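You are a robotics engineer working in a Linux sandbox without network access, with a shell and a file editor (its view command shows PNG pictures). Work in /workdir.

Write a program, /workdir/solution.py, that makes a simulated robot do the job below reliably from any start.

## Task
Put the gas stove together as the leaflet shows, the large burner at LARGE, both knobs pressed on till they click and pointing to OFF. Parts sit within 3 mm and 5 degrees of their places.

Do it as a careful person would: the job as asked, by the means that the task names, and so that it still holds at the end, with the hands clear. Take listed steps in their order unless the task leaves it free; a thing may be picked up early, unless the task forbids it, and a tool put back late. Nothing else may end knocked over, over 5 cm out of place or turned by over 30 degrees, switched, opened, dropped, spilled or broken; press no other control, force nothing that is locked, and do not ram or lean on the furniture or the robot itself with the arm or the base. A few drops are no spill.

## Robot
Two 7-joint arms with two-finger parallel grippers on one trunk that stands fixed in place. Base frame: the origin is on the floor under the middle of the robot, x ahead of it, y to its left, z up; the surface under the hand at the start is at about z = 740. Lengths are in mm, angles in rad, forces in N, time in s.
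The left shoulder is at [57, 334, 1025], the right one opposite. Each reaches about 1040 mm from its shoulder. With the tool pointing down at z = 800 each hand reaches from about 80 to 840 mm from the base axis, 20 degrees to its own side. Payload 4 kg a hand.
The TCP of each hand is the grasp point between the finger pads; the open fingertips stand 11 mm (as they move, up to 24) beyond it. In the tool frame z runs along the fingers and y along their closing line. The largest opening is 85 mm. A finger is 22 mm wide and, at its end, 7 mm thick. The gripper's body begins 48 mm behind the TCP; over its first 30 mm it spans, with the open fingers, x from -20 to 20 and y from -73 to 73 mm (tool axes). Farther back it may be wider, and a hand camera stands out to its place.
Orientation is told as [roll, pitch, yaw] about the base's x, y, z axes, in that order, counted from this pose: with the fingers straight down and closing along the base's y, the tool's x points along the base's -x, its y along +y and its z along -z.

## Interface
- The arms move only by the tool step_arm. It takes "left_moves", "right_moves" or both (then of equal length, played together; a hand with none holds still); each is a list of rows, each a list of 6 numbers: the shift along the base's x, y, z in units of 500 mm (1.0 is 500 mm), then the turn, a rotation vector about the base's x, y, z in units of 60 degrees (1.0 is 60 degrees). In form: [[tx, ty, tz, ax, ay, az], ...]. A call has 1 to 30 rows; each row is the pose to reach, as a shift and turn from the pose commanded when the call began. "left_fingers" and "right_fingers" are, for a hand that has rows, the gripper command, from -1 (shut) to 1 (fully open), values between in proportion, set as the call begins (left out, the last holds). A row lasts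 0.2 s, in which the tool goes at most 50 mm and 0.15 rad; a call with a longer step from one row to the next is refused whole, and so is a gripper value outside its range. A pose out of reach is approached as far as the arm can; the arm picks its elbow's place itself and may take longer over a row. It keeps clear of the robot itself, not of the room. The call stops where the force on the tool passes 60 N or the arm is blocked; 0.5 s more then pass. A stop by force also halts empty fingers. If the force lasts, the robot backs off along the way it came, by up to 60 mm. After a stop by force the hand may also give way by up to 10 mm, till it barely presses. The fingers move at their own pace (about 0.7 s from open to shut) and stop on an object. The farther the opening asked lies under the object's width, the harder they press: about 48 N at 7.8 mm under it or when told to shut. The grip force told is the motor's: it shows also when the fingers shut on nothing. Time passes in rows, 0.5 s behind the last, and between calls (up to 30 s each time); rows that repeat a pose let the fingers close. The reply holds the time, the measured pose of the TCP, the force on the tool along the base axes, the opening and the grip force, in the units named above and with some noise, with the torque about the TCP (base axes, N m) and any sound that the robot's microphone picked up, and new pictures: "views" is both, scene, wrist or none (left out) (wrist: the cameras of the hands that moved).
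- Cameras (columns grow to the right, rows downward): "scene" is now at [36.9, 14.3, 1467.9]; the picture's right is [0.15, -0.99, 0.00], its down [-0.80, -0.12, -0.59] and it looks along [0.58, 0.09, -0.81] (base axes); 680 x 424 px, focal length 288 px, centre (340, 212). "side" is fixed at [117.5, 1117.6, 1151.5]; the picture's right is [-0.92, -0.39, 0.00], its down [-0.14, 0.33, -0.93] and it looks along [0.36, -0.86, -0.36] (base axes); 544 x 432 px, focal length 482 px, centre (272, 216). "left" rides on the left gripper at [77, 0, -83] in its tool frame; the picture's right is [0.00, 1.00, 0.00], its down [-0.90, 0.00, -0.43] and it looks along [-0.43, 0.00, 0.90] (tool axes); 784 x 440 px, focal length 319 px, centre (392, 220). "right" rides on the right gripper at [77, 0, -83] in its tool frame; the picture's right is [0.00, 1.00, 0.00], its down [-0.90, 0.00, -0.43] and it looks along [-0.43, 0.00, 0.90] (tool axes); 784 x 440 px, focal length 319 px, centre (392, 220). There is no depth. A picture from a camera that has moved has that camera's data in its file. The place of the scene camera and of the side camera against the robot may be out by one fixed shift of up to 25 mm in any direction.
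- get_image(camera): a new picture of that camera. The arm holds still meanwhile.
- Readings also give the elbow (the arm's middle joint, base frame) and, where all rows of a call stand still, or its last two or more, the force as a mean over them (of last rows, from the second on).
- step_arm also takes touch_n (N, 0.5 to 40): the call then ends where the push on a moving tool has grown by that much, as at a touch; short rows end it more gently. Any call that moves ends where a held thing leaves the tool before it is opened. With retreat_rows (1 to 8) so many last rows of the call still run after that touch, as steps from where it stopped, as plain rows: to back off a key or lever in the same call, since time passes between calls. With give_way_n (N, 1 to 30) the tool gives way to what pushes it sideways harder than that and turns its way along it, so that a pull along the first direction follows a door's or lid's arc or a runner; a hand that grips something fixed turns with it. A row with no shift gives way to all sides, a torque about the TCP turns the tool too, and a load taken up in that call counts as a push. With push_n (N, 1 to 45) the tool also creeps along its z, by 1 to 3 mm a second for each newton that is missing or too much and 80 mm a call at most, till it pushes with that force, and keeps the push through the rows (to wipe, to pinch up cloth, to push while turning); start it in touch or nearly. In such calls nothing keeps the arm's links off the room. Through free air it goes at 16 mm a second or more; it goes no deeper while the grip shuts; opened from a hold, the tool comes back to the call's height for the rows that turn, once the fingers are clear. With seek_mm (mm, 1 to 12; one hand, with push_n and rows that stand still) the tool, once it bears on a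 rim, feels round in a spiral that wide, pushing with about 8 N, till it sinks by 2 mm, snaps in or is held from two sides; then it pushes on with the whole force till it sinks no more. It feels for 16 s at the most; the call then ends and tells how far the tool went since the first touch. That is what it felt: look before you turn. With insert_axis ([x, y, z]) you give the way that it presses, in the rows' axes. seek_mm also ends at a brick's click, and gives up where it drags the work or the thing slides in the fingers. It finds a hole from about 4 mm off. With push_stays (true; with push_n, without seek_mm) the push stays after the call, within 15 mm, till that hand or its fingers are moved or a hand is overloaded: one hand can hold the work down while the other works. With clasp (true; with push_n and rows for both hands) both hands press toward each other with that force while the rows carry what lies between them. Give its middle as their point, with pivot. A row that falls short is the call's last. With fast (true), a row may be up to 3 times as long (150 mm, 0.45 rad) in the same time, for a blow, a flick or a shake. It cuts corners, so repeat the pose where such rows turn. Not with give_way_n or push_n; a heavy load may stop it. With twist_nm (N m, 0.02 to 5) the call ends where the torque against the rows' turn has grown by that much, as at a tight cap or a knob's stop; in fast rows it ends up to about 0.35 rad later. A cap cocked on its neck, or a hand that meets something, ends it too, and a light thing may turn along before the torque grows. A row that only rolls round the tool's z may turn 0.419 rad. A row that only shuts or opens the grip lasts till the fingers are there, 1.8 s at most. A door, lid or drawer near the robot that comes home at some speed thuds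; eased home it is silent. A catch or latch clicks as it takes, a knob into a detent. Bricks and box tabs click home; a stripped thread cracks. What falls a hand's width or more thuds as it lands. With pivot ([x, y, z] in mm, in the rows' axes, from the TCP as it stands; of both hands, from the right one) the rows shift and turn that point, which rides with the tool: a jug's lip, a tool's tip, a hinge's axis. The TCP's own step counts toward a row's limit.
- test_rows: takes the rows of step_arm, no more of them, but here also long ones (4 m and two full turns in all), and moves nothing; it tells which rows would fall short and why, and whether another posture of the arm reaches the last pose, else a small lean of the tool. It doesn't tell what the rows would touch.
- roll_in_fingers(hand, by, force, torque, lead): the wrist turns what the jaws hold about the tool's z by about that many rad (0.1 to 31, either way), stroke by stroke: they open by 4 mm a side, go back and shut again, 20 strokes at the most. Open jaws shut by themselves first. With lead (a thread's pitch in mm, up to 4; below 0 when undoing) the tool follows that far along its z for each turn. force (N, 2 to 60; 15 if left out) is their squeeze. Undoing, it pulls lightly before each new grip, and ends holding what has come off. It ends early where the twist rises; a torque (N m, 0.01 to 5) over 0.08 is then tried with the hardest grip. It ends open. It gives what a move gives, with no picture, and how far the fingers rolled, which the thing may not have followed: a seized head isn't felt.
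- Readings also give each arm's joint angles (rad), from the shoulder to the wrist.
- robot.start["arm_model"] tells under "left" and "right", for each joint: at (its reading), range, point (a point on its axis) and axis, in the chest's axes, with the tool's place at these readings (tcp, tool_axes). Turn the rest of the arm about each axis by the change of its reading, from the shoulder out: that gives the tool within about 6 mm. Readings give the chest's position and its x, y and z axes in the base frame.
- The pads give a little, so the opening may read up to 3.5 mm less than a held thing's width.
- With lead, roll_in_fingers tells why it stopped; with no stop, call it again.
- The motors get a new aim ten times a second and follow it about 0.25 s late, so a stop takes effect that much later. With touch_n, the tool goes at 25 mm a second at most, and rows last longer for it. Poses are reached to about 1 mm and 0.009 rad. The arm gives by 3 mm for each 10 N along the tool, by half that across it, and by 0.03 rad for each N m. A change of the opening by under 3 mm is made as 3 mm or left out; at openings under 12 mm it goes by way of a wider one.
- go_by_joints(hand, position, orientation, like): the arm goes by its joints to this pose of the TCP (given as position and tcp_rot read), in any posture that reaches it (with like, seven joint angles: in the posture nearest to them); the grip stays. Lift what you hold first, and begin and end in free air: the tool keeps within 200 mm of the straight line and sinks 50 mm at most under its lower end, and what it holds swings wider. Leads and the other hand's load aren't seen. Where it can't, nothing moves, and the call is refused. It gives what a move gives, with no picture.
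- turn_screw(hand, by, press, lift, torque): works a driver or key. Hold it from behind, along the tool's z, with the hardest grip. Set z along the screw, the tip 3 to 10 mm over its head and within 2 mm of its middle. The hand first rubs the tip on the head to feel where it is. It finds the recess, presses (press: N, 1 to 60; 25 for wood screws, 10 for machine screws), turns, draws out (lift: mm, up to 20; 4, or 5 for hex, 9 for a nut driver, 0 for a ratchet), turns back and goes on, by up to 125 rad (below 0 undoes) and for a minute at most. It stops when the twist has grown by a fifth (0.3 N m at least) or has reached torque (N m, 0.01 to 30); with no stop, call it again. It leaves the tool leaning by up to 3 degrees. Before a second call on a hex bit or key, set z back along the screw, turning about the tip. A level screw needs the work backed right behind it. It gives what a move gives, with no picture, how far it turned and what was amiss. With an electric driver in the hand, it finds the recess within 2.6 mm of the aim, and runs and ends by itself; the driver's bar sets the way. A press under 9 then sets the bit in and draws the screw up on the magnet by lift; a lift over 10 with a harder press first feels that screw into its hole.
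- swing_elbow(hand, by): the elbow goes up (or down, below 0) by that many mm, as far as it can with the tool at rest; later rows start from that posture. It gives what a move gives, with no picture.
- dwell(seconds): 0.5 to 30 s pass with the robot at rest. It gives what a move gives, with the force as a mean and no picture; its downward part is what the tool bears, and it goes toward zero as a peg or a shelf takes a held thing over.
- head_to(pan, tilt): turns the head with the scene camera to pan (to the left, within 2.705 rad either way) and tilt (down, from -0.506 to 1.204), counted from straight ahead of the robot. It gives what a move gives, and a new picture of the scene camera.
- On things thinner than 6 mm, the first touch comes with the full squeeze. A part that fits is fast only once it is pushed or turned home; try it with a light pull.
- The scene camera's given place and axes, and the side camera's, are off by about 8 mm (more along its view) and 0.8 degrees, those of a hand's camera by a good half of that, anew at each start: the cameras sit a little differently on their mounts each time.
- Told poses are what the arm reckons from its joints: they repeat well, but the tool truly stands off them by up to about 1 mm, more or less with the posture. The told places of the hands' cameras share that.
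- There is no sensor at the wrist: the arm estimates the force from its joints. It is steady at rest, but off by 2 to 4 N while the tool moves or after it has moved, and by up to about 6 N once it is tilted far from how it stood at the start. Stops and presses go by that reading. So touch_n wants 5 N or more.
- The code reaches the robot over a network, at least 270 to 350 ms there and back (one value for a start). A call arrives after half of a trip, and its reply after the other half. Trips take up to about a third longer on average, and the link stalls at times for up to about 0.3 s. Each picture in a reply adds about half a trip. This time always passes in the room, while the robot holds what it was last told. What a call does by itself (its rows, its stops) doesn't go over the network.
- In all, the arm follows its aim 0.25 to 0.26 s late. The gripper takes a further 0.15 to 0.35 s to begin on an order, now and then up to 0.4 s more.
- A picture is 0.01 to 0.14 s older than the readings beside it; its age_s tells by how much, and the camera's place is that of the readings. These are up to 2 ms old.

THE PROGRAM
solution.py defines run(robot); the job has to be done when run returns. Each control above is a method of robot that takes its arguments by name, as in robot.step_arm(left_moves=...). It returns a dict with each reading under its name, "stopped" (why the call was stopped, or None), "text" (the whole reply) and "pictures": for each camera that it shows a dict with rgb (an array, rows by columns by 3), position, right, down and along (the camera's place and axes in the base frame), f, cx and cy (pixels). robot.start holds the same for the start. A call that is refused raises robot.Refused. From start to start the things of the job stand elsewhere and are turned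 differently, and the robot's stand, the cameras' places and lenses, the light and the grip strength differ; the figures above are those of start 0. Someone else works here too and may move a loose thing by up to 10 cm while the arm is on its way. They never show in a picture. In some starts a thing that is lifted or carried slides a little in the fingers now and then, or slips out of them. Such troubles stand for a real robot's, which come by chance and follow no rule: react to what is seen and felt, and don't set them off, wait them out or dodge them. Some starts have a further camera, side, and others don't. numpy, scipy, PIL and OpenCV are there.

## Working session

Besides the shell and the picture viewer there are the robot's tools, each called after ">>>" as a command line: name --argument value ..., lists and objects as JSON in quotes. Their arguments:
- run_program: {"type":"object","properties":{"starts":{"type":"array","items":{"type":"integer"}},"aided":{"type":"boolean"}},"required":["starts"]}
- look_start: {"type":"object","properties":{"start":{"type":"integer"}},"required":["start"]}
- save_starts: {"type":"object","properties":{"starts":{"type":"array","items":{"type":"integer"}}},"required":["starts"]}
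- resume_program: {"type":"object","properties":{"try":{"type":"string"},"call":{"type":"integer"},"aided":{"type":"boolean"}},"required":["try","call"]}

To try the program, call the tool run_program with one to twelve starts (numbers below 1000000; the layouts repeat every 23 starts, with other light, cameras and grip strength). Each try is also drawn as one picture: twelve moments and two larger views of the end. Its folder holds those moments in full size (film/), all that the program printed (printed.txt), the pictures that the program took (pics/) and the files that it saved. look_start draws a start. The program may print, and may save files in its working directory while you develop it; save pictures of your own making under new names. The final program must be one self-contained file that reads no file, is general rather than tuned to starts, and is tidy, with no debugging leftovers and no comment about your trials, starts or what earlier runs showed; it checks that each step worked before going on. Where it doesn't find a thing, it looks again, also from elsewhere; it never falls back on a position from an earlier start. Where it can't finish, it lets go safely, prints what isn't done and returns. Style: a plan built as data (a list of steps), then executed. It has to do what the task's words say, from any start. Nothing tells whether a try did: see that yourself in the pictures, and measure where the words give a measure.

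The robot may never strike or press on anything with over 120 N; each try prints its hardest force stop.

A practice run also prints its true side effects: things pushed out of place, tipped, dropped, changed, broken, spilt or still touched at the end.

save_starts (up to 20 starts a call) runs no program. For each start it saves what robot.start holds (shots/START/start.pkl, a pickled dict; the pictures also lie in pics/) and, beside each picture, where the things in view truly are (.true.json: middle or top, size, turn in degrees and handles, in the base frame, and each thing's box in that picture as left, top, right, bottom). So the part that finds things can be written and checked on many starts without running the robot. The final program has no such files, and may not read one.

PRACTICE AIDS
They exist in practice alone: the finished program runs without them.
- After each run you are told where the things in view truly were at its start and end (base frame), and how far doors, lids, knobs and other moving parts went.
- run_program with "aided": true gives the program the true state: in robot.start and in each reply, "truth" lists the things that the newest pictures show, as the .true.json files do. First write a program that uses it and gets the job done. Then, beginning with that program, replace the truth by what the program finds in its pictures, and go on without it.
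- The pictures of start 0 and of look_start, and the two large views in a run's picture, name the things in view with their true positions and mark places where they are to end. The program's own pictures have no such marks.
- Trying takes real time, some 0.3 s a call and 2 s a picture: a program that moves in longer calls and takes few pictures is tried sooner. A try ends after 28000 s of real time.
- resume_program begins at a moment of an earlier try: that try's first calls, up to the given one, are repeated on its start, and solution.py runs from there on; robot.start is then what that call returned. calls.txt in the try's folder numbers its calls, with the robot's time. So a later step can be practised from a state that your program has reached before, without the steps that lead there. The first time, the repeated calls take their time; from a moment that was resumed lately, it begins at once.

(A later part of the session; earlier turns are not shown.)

```bash
cd /workdir; ls; wc -l src/*.py; grep -v travel runs/014_start4/log.txt | cut -c1-220 | head -300
```

```text
backup
build.sh
dev
pics
runs
shots
solution.py
src
start0
truth.py
   312 src/10_geometry.py
   330 src/20_vision.py
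   159 src/25_posture.py
   159 src/30_stove.py
   155 src/40_hand.py
   243 src/50_plan.py
   109 src/54_scene.py
   284 src/57_scout.py
   462 src/60_job.py
  2213 total
[4 24s] stove [530.65 -59.37 810.  ] -0.04
[16 46s] calib left [524.59 -55.61 810.47] -2.13 0.07
[18 52s]    > step_arm stopped in row 10 (left hand): touch
[19 53s] calib 809.83 [ 2.78 -6.42 -0.5 ] [524.61 -55.64 809.84]
[32 81s] calib right [525.71 -55.2  810.72] -1.82 0.05
[34 87s]    > step_arm stopped in row 9 (right hand): touch
[35 88s] calib 810.83 [-4.6  -0.88  3.78] [525.7  -55.21 810.84]
[35 88s] vote 5.35
[37 94s] leaflet [721.61 -63.56 740.84] -4.01
[40 101s]   seen drip tray [379.   311.33 739.86] -1 0.98 0.96 []
[40 101s]   seen pan support [582.29 336.23 739.83] 1 0.91 0.94 []
[40 101s]   seen small flame ring [413.61 511.13 739.84] 0 0.89 0.96 []
[40 101s]   seen large burner cup [307.63 515.68 739.83] 0 0.85 0.90 []
[42 108s]   seen knob ring [733.99 254.1  739.84] 0 0.96 0.95 []
[42 108s]   seen large burner lid [658.19 562.32 739.84] 0 0.92 0.91 []
[42 108s]   seen knob [735.56 391.81 739.84] -21 0.86 0.83 []
[44 114s]   seen centre burner [876.3  186.4  739.83] 0 0.91 0.94 []
[44 114s] wall 983.56 [661.885942436624, 983.131861838954, 983.55841388771]
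[48 123s]   seen drip tray [ 395.29 -421.9   740.84] 0 0.94 0.94 []
[48 123s]   seen large flame ring [ 500.76 -646.33  740.83] 0 0.93 0.98 []
[48 123s]   seen centre burner [ 746.05 -349.    740.83] 0 0.93 0.92 []
[48 123s]   seen knob [ 638.17 -602.23  740.83] 153 0.91 0.91 []
[48 123s]   seen small burner cup [ 357.8  -598.9   740.84] 0 0.91 0.98 []
[48 123s]   seen pan support [ 591.7  -448.07  740.83] 87 0.82 0.94 []
[50 128s]   seen small burner lid [ 838.09 -554.46  740.84] 0 0.85 0.88 []
[52 134s]   seen knob ring [ 884.2  -339.93  740.83] 0 0.94 0.99 []
[52 134s] wall 983.56 [615.7416424922606, 985.1895176294505, 988.638395675691]
[52 134s] ===== the drip tray at LARGE
[54 138s] transfer left cost 0.1 [420.88 381.03 767.74] [0.5 0.  2.6] -> [ 0.5  -0.    2.58]
[56 144s] before grasp [0.33 0.1  0.24] -0.00 0.93
[59 150s] grip -0.60 [0.37 0.08 0.35] [0.8 0.2 1.9]
[62 157s] held level [-4.95 -0.96  4.87] 0.51 free [-4.25 -1.97  1.78] [ 1.59 -0.16 -0.04] 0.74
[62 157s] guide burner post [-0.56 -0.44 -0.  ] [-0.56 -0.44 -0.  ] 1.00
[64 162s] down [-0.69  0.06 -0.12] [-1.4 -1.4  4.6] 2.90
[67 167s] check 1 [ 0.39 -0.34  0.02] 0.80 free [ 0.4  -0.33  0.05] 0.08 0.80 twist 0.00
[67 167s] ===== the drip tray at SMALL
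[69 172s] transfer right cost 0.1 [ 435.6  -492.51  768.73] [-0.5   0.   -2.62] -> [-0.49  0.   -2.65]
[71 178s] before grasp [ 0.37 -0.58 -0.18] -0.00 0.96
[74 184s] grip 0.10 [-0.26 -0.2   0.27] [-0.7 -0.7  1.2]
[77 191s] held level [2.69 1.89 4.11] 0.46 free [2.98 2.24 1.95] [-1.76 -0.43  0.09] 0.81
[77 191s] guide burner post [-0.32 -0.28 -0.  ] [-0.32 -0.28 -0.  ] 0.80
[79 196s] down [ 0.7  -2.03 -0.12] [-0.7 -4.2  6. ] 3.10
[82 202s] check 1 [-0.46  0.58  0.01] 0.84 free [-0.45  0.56  0.03] 0.12 0.83 twist 0.00
[82 202s] ===== the large burner cup at LARGE
[84 208s] transfer left cost 1.0 [308.17 516.64 764.61] [-0.    0.14  1.05] -> [0.   0.14 1.01]
[86 211s] before grasp [-0.43 -0.1  -0.47] 0.00 0.88
[89 218s] grip -1.30 [-0.44 -0.53  0.27] [-0.4  0.   1.3]
[92 225s] held level [-0.61  0.15  0.1 ] 0.75 free [-0.99  0.14  0.28] [ 0.04 -0.59  0.  ] 0.77
[92 225s] guide burner post [-0.04 -0.01 -0.  ] [-0.04 -0.01 -3.  ] 1.00
[94 230s] down [ 1.51  0.49 -0.49] [ 3.3 -0.5  3.9] 66.70
[97 235s] check 1 [-1.23 -0.38  0.02] 0.90 free [-1.29 -0.19  0.68] 0.70 0.85 twist 0.00
[97 235s] ===== the small burner cup at SMALL
[99 239s] transfer right cost 0.3 [ 357.8  -598.9   768.66] [ 0.   -0.   -1.31] -> [ 0.    0.   -1.34]
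[101 243s] before grasp [-0.28 -0.71  0.22] 0.00 0.86
[104 250s] grip -0.30 [-0.12 -0.1  -0.18] [0.1 0.3 1.4]
[107 256s] held level [ 0.14 -0.32  0.18] 0.74 free [-0.46 -0.32  0.53] [ 0.06 -0.93  0.  ] 0.75
[107 256s] guide burner post [-0.18 -0.53 -0.01] [-0.18 -0.53 -3.01] 1.00
[109 261s]    > step_arm stopped in row 8 (right hand): touch
[109 261s] down [-0.54  2.01  1.86] [-0.4  3.9  2.6] 55.70
[112 266s] check 1 [ 0.18 -0.08 -0.  ] 0.81 free [ 0.53 -0.06 -0.18] 0.78 0.80 twist 0.00
[112 266s] ===== the centre burner at LARGE
[115 272s] transfer left cost 6.1 [870.52 192.17 776.46] [0.   0.54 2.36] -> [0.   0.54 2.06]
[117 278s] before grasp [ 0.98 -0.31 -0.19] 0.00 0.96
[120 285s] grip -0.80 [-0.29  0.25 -0.06] [ 0.5 -2.2  2.1]
[123 292s] held level [ 0.   -0.07  1.02] 0.95 free [ 0.14 -0.09  0.78] [ 0.06 -0.09  0.01] 0.95
[123 292s] guide large burner cup [ 0.23  0.92 -0.01] [ -1.     0.54 -18.99] 0.79
[125 298s] down [-0.37 -0.9  -1.13] [ 0.3 -4.3  4.5] 25.20
[128 303s] check 1 [ 0.44  0.56 -0.  ] 0.93 free [-0.27  0.3  -0.58] 1.39 0.93 twist 0.00
[128 303s] ===== the centre burner at SMALL
[130 307s] transfer right cost 0.3 [ 746.68 -349.76  779.72] [ 0.   -0.   -1.31] -> [ 0.    0.   -1.34]
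[132 312s] before grasp [-0.14 -0.19 -0.16] 0.00 0.97
[135 319s] grip -0.80 [0.86 0.15 0.05] [-0.2  0.8  1.9]
[138 325s] held level [-0.28 -0.12  0.47] 1.00 free [-0.33 -0.12  0.62] [ 0.02  0.13 -0.  ] 1.00
[138 325s] guide small burner cup [-0.27 -0.6   0.01] [ -0.09  -0.68 -19.  ] 0.86
[140 330s]    > step_arm stopped in row 6 (right hand): touch
[140 330s] down [ 0.64 -0.58 14.51] [ 0.8  0.3 -0.1] 25.20
[143 334s] held level [-0.47 -0.06  0.35] 1.00 free [-0.42 -0.07  0.2 ] [ 0.01 -0.13  0.  ] 1.00
[143 334s] guide small burner cup [-0.41 -0.6   0.01] [ -0.23  -0.69 -18.99] 0.88
[145 339s]    > step_arm stopped in row 7 (right hand): touch
[145 339s] down [ 0.62  0.06 14.66] [-1.3  2.   1.4] 25.20
[146 344s]    > step_arm the right tool went since the first touch: [-0.3, -3.0, -15.8] | stopped in row 3 (right hand): it sank and bears again, or is held from two sides; the commanded pose is now the measured one
[146 344s] sought [ 0.22 -3.04 -1.34] [0.5 1.6 1.1] 25.20
[149 349s] check 1 [-1.38 -0.1  -0.01] 0.82 free [-1.62 -0.35 -0.77] 0.78 0.83 twist 0.00
[149 349s] ===== the large flame ring at LARGE
[150 349s] transfer right cost 0.3 [ 500.76 -646.33  762.19] [ 0.   -0.   -1.31] -> [ 0.    0.   -1.34]
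[152 355s] before grasp [ 0.05 -1.07 -0.18] 0.00 0.96
[155 362s] grip -0.10 [ 0.49  0.1  -0.1 ] [-0.1  1.2  0.4]
[157 365s]    > step_arm heard: thud | stopped in row 9 (right hand): the held thing left the tool; the commanded pose is now the measured one
[157 365s] TROUBLE the large flame ring slipped out of the fingers
[159 370s] ===== the large flame ring at LARGE
[171 403s] examine large flame ring [ 487.39 -605.87  740.84] [ 486.33 -606.15  748.14] tilt 179.88 0.95
[172 403s] transfer right cost 35.6 [ 480.2  -609.51  760.2 ] [-0.    1.   -2.64] -> None
[174 412s] before grasp [-0.44 -0.59 -0.29] -0.00 0.94
[177 418s] grip -0.80 [ 0.02  0.28 -0.14] [1.8 1.9 1. ]
[179 421s] held level [0.08 0.15 0.57] 0.96 free [-0.03  0.14  0.61] [-0.05  0.33 -0.02] 0.96
[180 421s] put down [ 395.18 -555.1   778.7 ] [ 0.   -0.89 -2.34] lean 1.25
[182 430s] down [-0.18 -0.4  -0.8 ] [-3.6  1.7  3.1] 67.20
[184 435s] ===== the large flame ring at LARGE
[188 447s]    truth [(410.0, -546.0, 747.0, 0)]
[195 466s] examine large flame ring [ 409.71 -545.2   740.84] [ 410.11 -546.52  747.77] tilt 0.14 0.94
[195 466s]    truth [(410.0, -546.0, 747.0, 0)]
[196 466s] transfer right cost 0.4 [ 410.11 -546.52  762.19] [ 0.    0.   -1.05] -> [ 0.    0.   -1.08]
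[198 472s] before grasp [-0.18  0.07 -0.03] 0.00 0.95
[201 478s] grip -0.30 [-0.52 -0.36  0.44] [-0.2  1.1  3.8]
[205 488s] held level [-0.23  0.05  0.89] 0.96 free [-0.32  0.06  1.  ] [-0.08 -0.26 -0.  ] 0.96
[205 488s] guide large burner cup [1.67 0.98 0.01] [  0.44   0.59 -18.98] 0.88
[207 494s] down [ 0.28  0.28 -0.28] [-0.7  0.4  3.2] 67.70
[210 500s] check 1 [-1.12 -0.88 -0.03] 0.83 free [-1.2  -0.69  0.14] 1.21 0.86 twist 0.00
[210 500s] ===== the small flame ring at SMALL
[212 504s] transfer left cost 0.6 [414.2  513.32 764.  ] [0.   0.13 1.31] -> [0.   0.14 1.27]
[214 508s] before grasp [ 0.02  0.37 -0.13] -0.00 0.91
[217 514s] grip -1.30 [-0.32 -0.49  0.52] [0.1 0.8 1. ]
[221 524s] held level [-0.48  0.04  0.8 ] 0.97 free [-0.55  0.04  0.87] [-0.06 -0.19 -0.  ] 0.97
[221 524s] guide small burner cup [-0.77  0.11 -0.  ] [ -0.6    0.02 -19.  ] 0.86
[223 530s] down [-0.37 -0.85 -0.56] [-0.8 -2.2  1.4] 54.50
[226 535s] check 1 [ 0.83 -2.18  0.02] 0.82 free [ 0.89 -2.12  0.2 ] 1.05 0.83 twist 0.00
[226 535s] ===== the large burner lid at LARGE
[227 535s] transfer left cost 0.3 [658.54 562.26 761.6 ] [-0.    0.    1.31] -> [0.   0.   1.27]
[230 544s] before grasp [-0.59  0.62 -0.49] -0.00 0.89
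[233 550s] grip -2.30 [0.05 0.62 0.4 ] [-1.4 -1.6 -0.5]
[235 554s]    > step_arm heard: thud | stopped in row 8 (left hand): the held thing left the tool; the commanded pose is now the measured one
[235 554s] TROUBLE the large burner lid slipped out of the fingers
[237 558s] ===== the large burner lid at LARGE
[241 566s]    truth [(777.0, 503.0, 745.0, 0)]
[249 588s] examine large burner lid [772.12 499.86 739.84] [777.07 502.7  744.9 ] tilt 0.27 0.94
[249 588s]    truth [(777.0, 503.0, 745.0, 0)]
[250 588s] transfer left cost 0.8 [778.36 502.7  762.94] [0.   0.14 3.14] -> [-0.    0.14  2.84]
[253 600s] before grasp [ 0.17 -0.03 -0.2 ] 0.00 0.95
[256 606s] grip -0.90 [-0.23  0.14  0.16] [-1.7 -0.6 -1.5]
[260 615s] held level [0.21 0.06 0.93] 0.92 free [-0.02  0.03  1.18] [ 0.56 -0.43  0.02] 0.94
[260 615s] guide centre burner [-0.94 -0.9  -0.  ] [-0.5  -0.34 -9.01] 0.94
[260 615s] guide large flame ring [-0.43 -0.26  0.01] [-1.55 -1.14 -9.03] 0.77
[262 621s]    > step_arm stopped in row 12 (left hand): touch
[262 621s] down [ 0.5  -0.09  5.17] [-0.5 -2.3 -0.2] 67.90
[265 626s] held level [0.02 0.14 0.1 ] 0.92 free [-0.11  0.11  0.25] [ 0.64 -0.22  0.02] 0.92
[265 626s] guide centre burner [-0.69 -0.23 -0.01] [-0.25  0.32 -9.01] 0.98
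[265 626s] guide large flame ring [-0.07  0.17 -0.01] [-1.19 -0.71 -9.04] 0.82
[267 632s]    > step_arm stopped in row 12 (left hand): touch
[267 632s] down [-0.11 -0.52  4.47] [-0.9 -2.7 -1.6] 67.90
[268 650s]    > step_arm the left tool went since the first touch: [-2.3, -3.9, -0.7]
[268 650s] sought [-2.61 -4.42 -1.33] [10.3  3.5  5.3] 67.70
[271 656s] check 1 [-2.23 -1.57 -0.05] 0.92 free [-2.42 -1.48 -0.76] 0.23 0.90 twist 0.00
[271 656s] ===== the small burner lid at SMALL
[273 660s] transfer right cost 2.8 [ 838.43 -554.09  768.48] [ 0.   -0.4  -0.78] -> [-0.   -0.41 -0.82]
[275 665s] before grasp [-0.14 -0.89 -0.38] 0.00 0.93
[278 672s] grip -2.10 [ 0.42 -0.42  0.19] [1.  1.7 1.7]
[281 678s] held level [ 0.04 -0.15 -0.04] 0.75 free [-0.27 -0.17  0.33] [ 0.2  -0.43 -0.02] 0.74
[281 678s] guide centre burner [ 0.68 -1.32 -0.  ] [-0.71 -1.42 -9.01] 0.91
[281 678s] guide small flame ring [-0.76  0.06 -0.  ] [ 0.09 -2.12 -8.98] 0.82
[283 684s] down [ 0.63 -0.12 -0.56] [1.2 2.8 2.3] 55.90
[286 689s] check 1 [-2.71 -0.15 -0.04] 0.85 free [-2.03 -0.87 -1.07] 0.09 0.88 twist 0.00
[286 689s] ===== the pan support at LARGE
[289 695s] transfer left cost 0.1 [544.8  297.39 812.11] [-0.   0.   0.8] -> [0.   0.   0.75]
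[291 700s] before grasp [ 0.56  0.86 -0.16] 0.11 0.89
[294 706s] grip -0.20 [0.06 0.23 0.15] [-2.7 -0.7  1.2]
[297 714s] held level [1.43 0.13 1.54] 0.82 free [2.14 0.16 2.7 ] [-0.02  2.19  0.16] 0.89
[297 714s] guide drip tray [ 0.25  0.05 -0.02] [ 0.64 -0.29  0.  ] 0.85
[299 717s] held level [ 0.31  0.12 -0.01] 0.87 free [0.32 0.12 0.  ] [ 0.01  0.04 -0.03] 0.89
[299 717s] guide drip tray [ 0.3  -0.03 -0.02] [ 0.69 -0.37  0.  ] 0.88
[301 725s] down [-0.79 -0.18 -0.03] [ 0.1 -1.7 -0.4] 4.80
[304 730s] check 1 [ 0.27 -0.4  -0.02] 0.87 free [ 0.32 -0.35 -0.05] 0.12 0.87 twist 0.07
[304 730s] ===== the pan support at SMALL
[307 737s] transfer right cost 0.0 [ 555.29 -408.15  813.07] [-0.   -0.   -0.83] -> [ 0.    0.   -0.82]
[309 741s] before grasp [ 0.65 -1.37 -0.51] -0.10 0.91
[312 749s] grip -0.20 [ 0.24 -0.06  0.38] [-0.5  0.8  1.3]
[315 756s] held level [ 0.65 -0.05  0.01] 0.86 free [ 0.7  -0.05  0.05] [-0.02  0.16 -0.17] 0.86
[315 756s] guide drip tray [-0.05  0.17 -0.01] [-0.51  0.75  0.  ] 0.95
[317 764s] down [-0.16  0.41 -0.3 ] [0.4 0.8 1.6] 4.80
[320 770s] check 1 [-0.51  1.24 -0.09] 0.85 free [-0.33  1.08 -0.29] 0.39 0.87 twist 0.17
[320 770s] ===== the knob ring at LARGE
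[322 774s] transfer left cost 0.6 [733.99 254.1  763.18] [0.   0.   2.88] -> [0.   0.   2.84]
[324 781s] before grasp [ 1.08 -0.01 -0.17] 0.00 0.85
[327 787s] grip -1.20 [ 0.34 -0.79 -0.11] [-0.1 -1.8 -1.6]
[329 790s]    > step_arm stopped in row 5 (left hand): the held thing left the tool; the commanded pose is now the measured one
[329 790s] TROUBLE the knob ring slipped out of the fingers
[331 794s] ===== the knob ring at LARGE
[336 808s]    truth [(734.0, 254.0, 744.0, 0)]
[344 832s] examine knob ring [731.08 253.1  739.84] [733.89 253.64 743.85] tilt 0.24 0.96
[344 832s]    truth [(734.0, 254.0, 744.0, 0)]
[345 832s] transfer left cost 0.7 [733.89 253.64 763.18] [0.   0.   2.88] -> [0.   0.   2.84]
[348 843s] before grasp [-0.01  0.14 -0.08] 0.00 0.82
[351 849s] grip -1.70 [-0.08 -0.39 -0.4 ] [-1.3 -0.2  0.3]
[355 858s] held level [ 0.56  0.01 -4.86] 0.73 free [ 0.59  0.03 -4.9 ] [ 0.19 -0.06 -0.  ] 0.72
[355 858s] guide spindle [ 0.2  -0.64  0.  ] [ 0.2  -0.64  0.  ] 0.72
[355 858s] TROUBLE the knob ring has slid too far in the fingers
[356 859s] held level [ 0.15  0.02 -0.06] 0.77 free [ 0.53  0.08 -0.59] [ 0.24  0.83 -0.  ] 0.72
[357 859s] put down [508.48 394.09 763.19] [ 0.   -0.25  2.88] lean 0.25
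[359 869s]    > step_arm stopped in row 10 (left hand): touch
[359 869s] down [-0.68  0.31  0.71] [-2.3 -0.6 -0.8] 46.30
[361 873s] ===== the knob ring at LARGE
[366 886s]    truth [(506.0, 395.0, 744.0, 0)]
[372 902s] examine knob ring [505.71 394.8  739.84] [506.08 395.27 743.96] tilt 0.27 0.96
[372 902s]    truth [(506.0, 395.0, 744.0, 0)]
[373 902s] transfer left cost 0.6 [506.08 395.27 763.18] [0.   0.   2.79] -> [0.   0.   2.84]
[375 911s] before grasp [0.16 0.07 0.24] -0.00 0.89
[378 916s] grip -0.70 [-0.24 -0.85  0.29] [ 0.8 -1.7 -1.8]
[381 924s] held level [-0.06  0.07  0.42] 0.75 free [ 0.33  0.13 -0.04] [ 0.22  0.52 -0.  ] 0.76
[381 924s] guide spindle [-0.02 -0.61  0.  ] [-0.02 -0.61  0.  ] 0.83
[383 929s]    > step_arm stopped in row 10 (left hand): touch
[383 929s] down [0.06 0.44 7.9 ] [-0.8  0.5 -3.1] 47.30
[386 934s] held level [-0.79 -0.32  1.19] 0.78 free [ 0.14 -0.27  0.08] [-0.09  1.49  0.  ] 0.81
[386 934s] guide spindle [ 0.16 -0.35  0.  ] [ 0.16 -0.35  0.  ] 0.77
[388 940s] down [-0.7  -1.48 -0.29] [ 0.6 -4.2  1.5] 46.30
[391 945s] check 1 [0.24 0.24 0.01] 0.80 free [0.38 0.15 0.34] 1.31 0.81 twist 0.00
[391 945s] ===== the knob ring at SMALL
[393 950s] transfer right cost 5.2 [ 883.54 -340.32  766.08] [-0.    0.4  -2.62] -> [-0.    0.41  0.49]
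[395 956s] before grasp [ 0.4  -0.52  0.06] -0.00 0.79
[398 962s] grip -1.70 [ 0.36 -0.56  0.06] [2.  0.9 1.4]
[403 977s] held level [0.64 0.05 0.05] 0.86 free [0.27 0.07 0.41] [-0.08 -2.47 -0.01] 0.89
[403 977s] guide spindle [-0.03 -0.08  0.  ] [-0.03 -0.08  0.  ] 0.80
[405 983s] down [ 1.62  0.15 -0.48] [ 1.8 -0.1  3.3] 46.30
[408 989s] check 1 [-1.02  0.21 -0.01] 0.71 free [-0.85  0.11 -0.36] 2.53 0.74 twist 0.00
[408 989s] ===== the knob at LARGE
[410 994s] transfer left cost 0.4 [736.29 392.44 766.61] [ 0.   -0.    1.99] -> [0.   0.   2.32]
[412 998s] before grasp [-0.1  -0.39  0.11] -0.93 0.92
[415 1005s] grip -0.80 [ 0.8   0.44 -0.02] [-0.9 -0.3 -0.4]
[417 1011s]    > step_arm heard: thud | stopped in row 20 (left hand): the held thing left the tool; the commanded pose is now the measured one
[417 1011s] TROUBLE the knob slipped out of the fingers
[419 1016s] ===== the knob at LARGE
[424 1028s]    truth [(429.0, 244.0, 754.0, 0)]
[432 1051s] examine knob [426.93 242.87 739.84] [428.78 244.21 754.13] tilt 0.80 0.92
[432 1051s]    truth [(429.0, 244.0, 754.0, 0)]
[433 1051s]    > test_rows left hand would fall short: row 9, 10, 11 (row 9: joint 6, 7 at its end (1 is at the shoulder); short by 175.0 mm and 0.0 rad; another posture of the arm reaches the last pose)
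[434 1051s] transfer left cost 15.3 [431.27 248.2  766.53] [ 0.   -0.54  4.15] -> [ 0.   -0.54  4.15]
[436 1062s] before grasp [-0.27 -0.73 -0.17] 4.21 0.78
[439 1068s] grip -0.10 [-0.5  -0.24  0.44] [ 1.6 -1.3  0.9]
[442 1076s] held level [0.25 0.06 0.08] 0.89 free [ 0.38 -0.   -0.02] [-0.01  0.2  -0.39] 0.86
[442 1076s] guide spindle [ 0.18 -0.9   0.01] [ 0.18 -0.9  -7.99] 0.82
[444 1081s]    > step_arm stopped in row 6 (left hand): touch
[444 1081s] down [ 0.16  0.09 11.67] [-0.5 -0.9 -2.5] 37.90
[447 1084s] held level [ 0.09  0.1  -0.01] 0.82 free [ 0.4  -0.01 -0.27] [0.09 0.39 0.05] 0.85
[447 1084s] guide spindle [ 0.52 -0.74  0.01] [ 0.52 -0.74 -7.99] 0.84
[449 1089s]    > step_arm stopped in row 6 (left hand): touch
[449 1089s] down [ 0.33 -0.7  11.94] [ 1.1 -0.9  0. ] 37.90
[450 1094s]    > step_arm the left tool went since the first touch: [-1.8, 2.5, -10.7] | stopped in row 3 (left hand): it sank and bears again, or is held from two sides; the commanded pose is now the measured one
[450 1094s] sought [-1.47  1.7   1.34] [ 1.  -1.2  0.1] 37.90
[453 1099s] check 1 [-1.05 -2.52  0.01] 0.75 free [-0.63 -2.15  1.35] 3.59 0.88 twist 5.57
[461 1120s] check 3 [-0.07 -0.05  0.07] 0.88 free [-0.16 -0.33  0.92] 0.52 0.89 twist 3.97
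[461 1120s] TROUBLE the knob at LARGE does not sit right
[461 1120s] ===== the knob at LARGE
[466 1134s]    truth [(384.0, 9.0, 833.0, 0)]
[473 1154s] examine knob [383.93   9.62 809.84] [383.73   9.08 833.25] tilt 1.00 0.87
[473 1154s]    truth [(384.0, 9.0, 833.0, 0)]
[476 1172s] transfer right cost 0.5 [383.79   8.87 845.78] [ 0.01  0.02 -0.85] -> [ 0.    0.   -0.82]
[478 1177s] before grasp [ 1.29 -0.08  0.09] -0.01 0.83
[481 1183s] grip -0.30 [-0.16  0.32  0.23] [ 0.5 -0.2  1. ]
[484 1187s] held level [-0.02 -0.05  0.15] 0.93 free [ 0.06 -0.07  0.17] [ 0.17  0.48 -0.91] 0.92
[484 1187s] guide spindle [0.11 0.1  0.  ] [ 0.11  0.1  -8.  ] 0.79
[486 1192s]    > step_arm stopped in row 7 (right hand): touch
[486 1192s] down [-0.5   0.06 11.04] [-0.5  0.9  2.5] 37.70
[489 1196s] held level [-0.23 -0.05  0.18] 0.94 free [-0.17 -0.07  0.21] [0.08 0.35 0.08] 0.96
[489 1196s] guide spindle [ 0.22  0.3  -0.  ] [ 0.22  0.3  -8.  ] 0.68
[491 1200s] down [-0.28  1.26  0.06] [0.2 3.3 5.1] 37.70
[494 1206s] check 1 [ 0.43 -0.2   0.01] 0.84 free [0.21 0.02 0.89] 0.96 0.90 twist 1.96
[494 1206s] ===== the knob at LARGE
[498 1218s]    > step_arm heard: snap | stopped in row 15 (left hand): touch
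[498 1218s] pressed 25.00 [-0.23  0.28 -0.1 ] [-1.8 -1.5 -0.5] True
[502 1224s] check 1 [-0.11 -0.39  0.  ] 0.93 free [ 0.01 -0.55  0.08] 0.65 0.92 twist 1.50
[502 1224s] ===== the knob at SMALL
[504 1228s] transfer right cost 1.6 [ 638.17 -602.23  767.62] [ 0.   -0.   -0.47] -> [ 0.    0.   -3.17]
[506 1232s] before grasp [ 0.44 -1.29 -0.09] 0.45 0.86
[509 1238s] grip -0.10 [ 0.49 -0.48  0.97] [0.  0.5 1.5]
[513 1248s] held level [-0.18  0.07  1.1 ] 0.75 free [-0.52  0.03  1.41] [ 0.25 -0.94 -1.1 ] 0.81
[513 1248s] guide spindle [-0.17  0.7  -0.01] [-0.17  0.7  -8.01] 0.73
[515 1253s]    > step_arm stopped in row 6 (right hand): touch
[515 1253s] down [ 0.09  0.25 11.19] [-0.4  0.   2.1] 37.90
[518 1257s] held level [ 0.32  0.22 -0.3 ] 0.72 free [-0.16  0.19  0.18] [ 0.21 -1.27 -0.07] 0.79
[518 1257s] guide spindle [ 0.15  0.51 -0.  ] [ 0.15  0.51 -8.  ] 0.71
[520 1262s]    > step_arm stopped in row 6 (right hand): touch
[520 1262s] down [-0.6  -0.02 11.38] [-0.4 -0.4  0.9] 37.90
[521 1267s]    > step_arm the right tool went since the first touch: [-3.1, -1.7, -10.6] | stopped in row 3 (right hand): it sank and bears again, or is held from two sides; the commanded pose is now the measured one
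[521 1267s] sought [-2.5  -1.12  0.98] [0.2 0.1 1.8] 37.90
[524 1272s] check 1 [-0.06  0.55  0.01] 0.83 free [0.39 0.6  1.2 ] 0.44 0.84 twist 0.81
[524 1272s] ===== the knob at SMALL
[527 1280s]    > step_arm heard: snap | stopped in row 14 (right hand): touch
[527 1280s] pressed 25.00 [ 0.33  0.43 -0.4 ] [-0.4 -0.5  1. ] True
[531 1285s] check 1 [0.37 0.1  0.  ] 0.92 free [0.25 0.15 0.1 ] 0.69 0.92 twist 0.99
[531 1285s] ===== the knob at SMALL
[536 1299s] follow left 0.09 [0.11 0.03 0.  ]
[541 1313s] check 2 [-2.22 -1.79 -0.02] 0.87 free [-2.22 -1.54 -1.02] 1.02 0.87 twist 0.00
[548 1332s] check 3 [-2.29 -1.39 -0.05] 0.82 free [-2.35 -1.43 -0.59] 0.33 0.81 twist 0.00
[548 1332s] check 2 [-0.08 -0.53 -0.03] 0.84 free [-0.05 -0.51 -0.28] 0.12 0.84 twist 0.05
[553 1347s] check 2 [-2.59 -0.1  -0.02] 0.83 free [-2.42 -0.37 -1.56] 0.59 0.85 twist 0.00
[553 1347s] check 2 [-0.94  1.58 -0.07] 0.81 free [-0.89  1.78 -0.76] 0.16 0.81 twist 0.16
[559 1365s] check 2 [ 0.2  -0.41 -0.01] 0.85 free [ 0.04 -0.54 -0.25] 0.83 0.86 twist 1.90
[564 1379s] check 2 [-0.06  0.56 -0.01] 0.88 free [-0.05  0.44 -0.6 ] 0.28 0.86 twist 1.28
```

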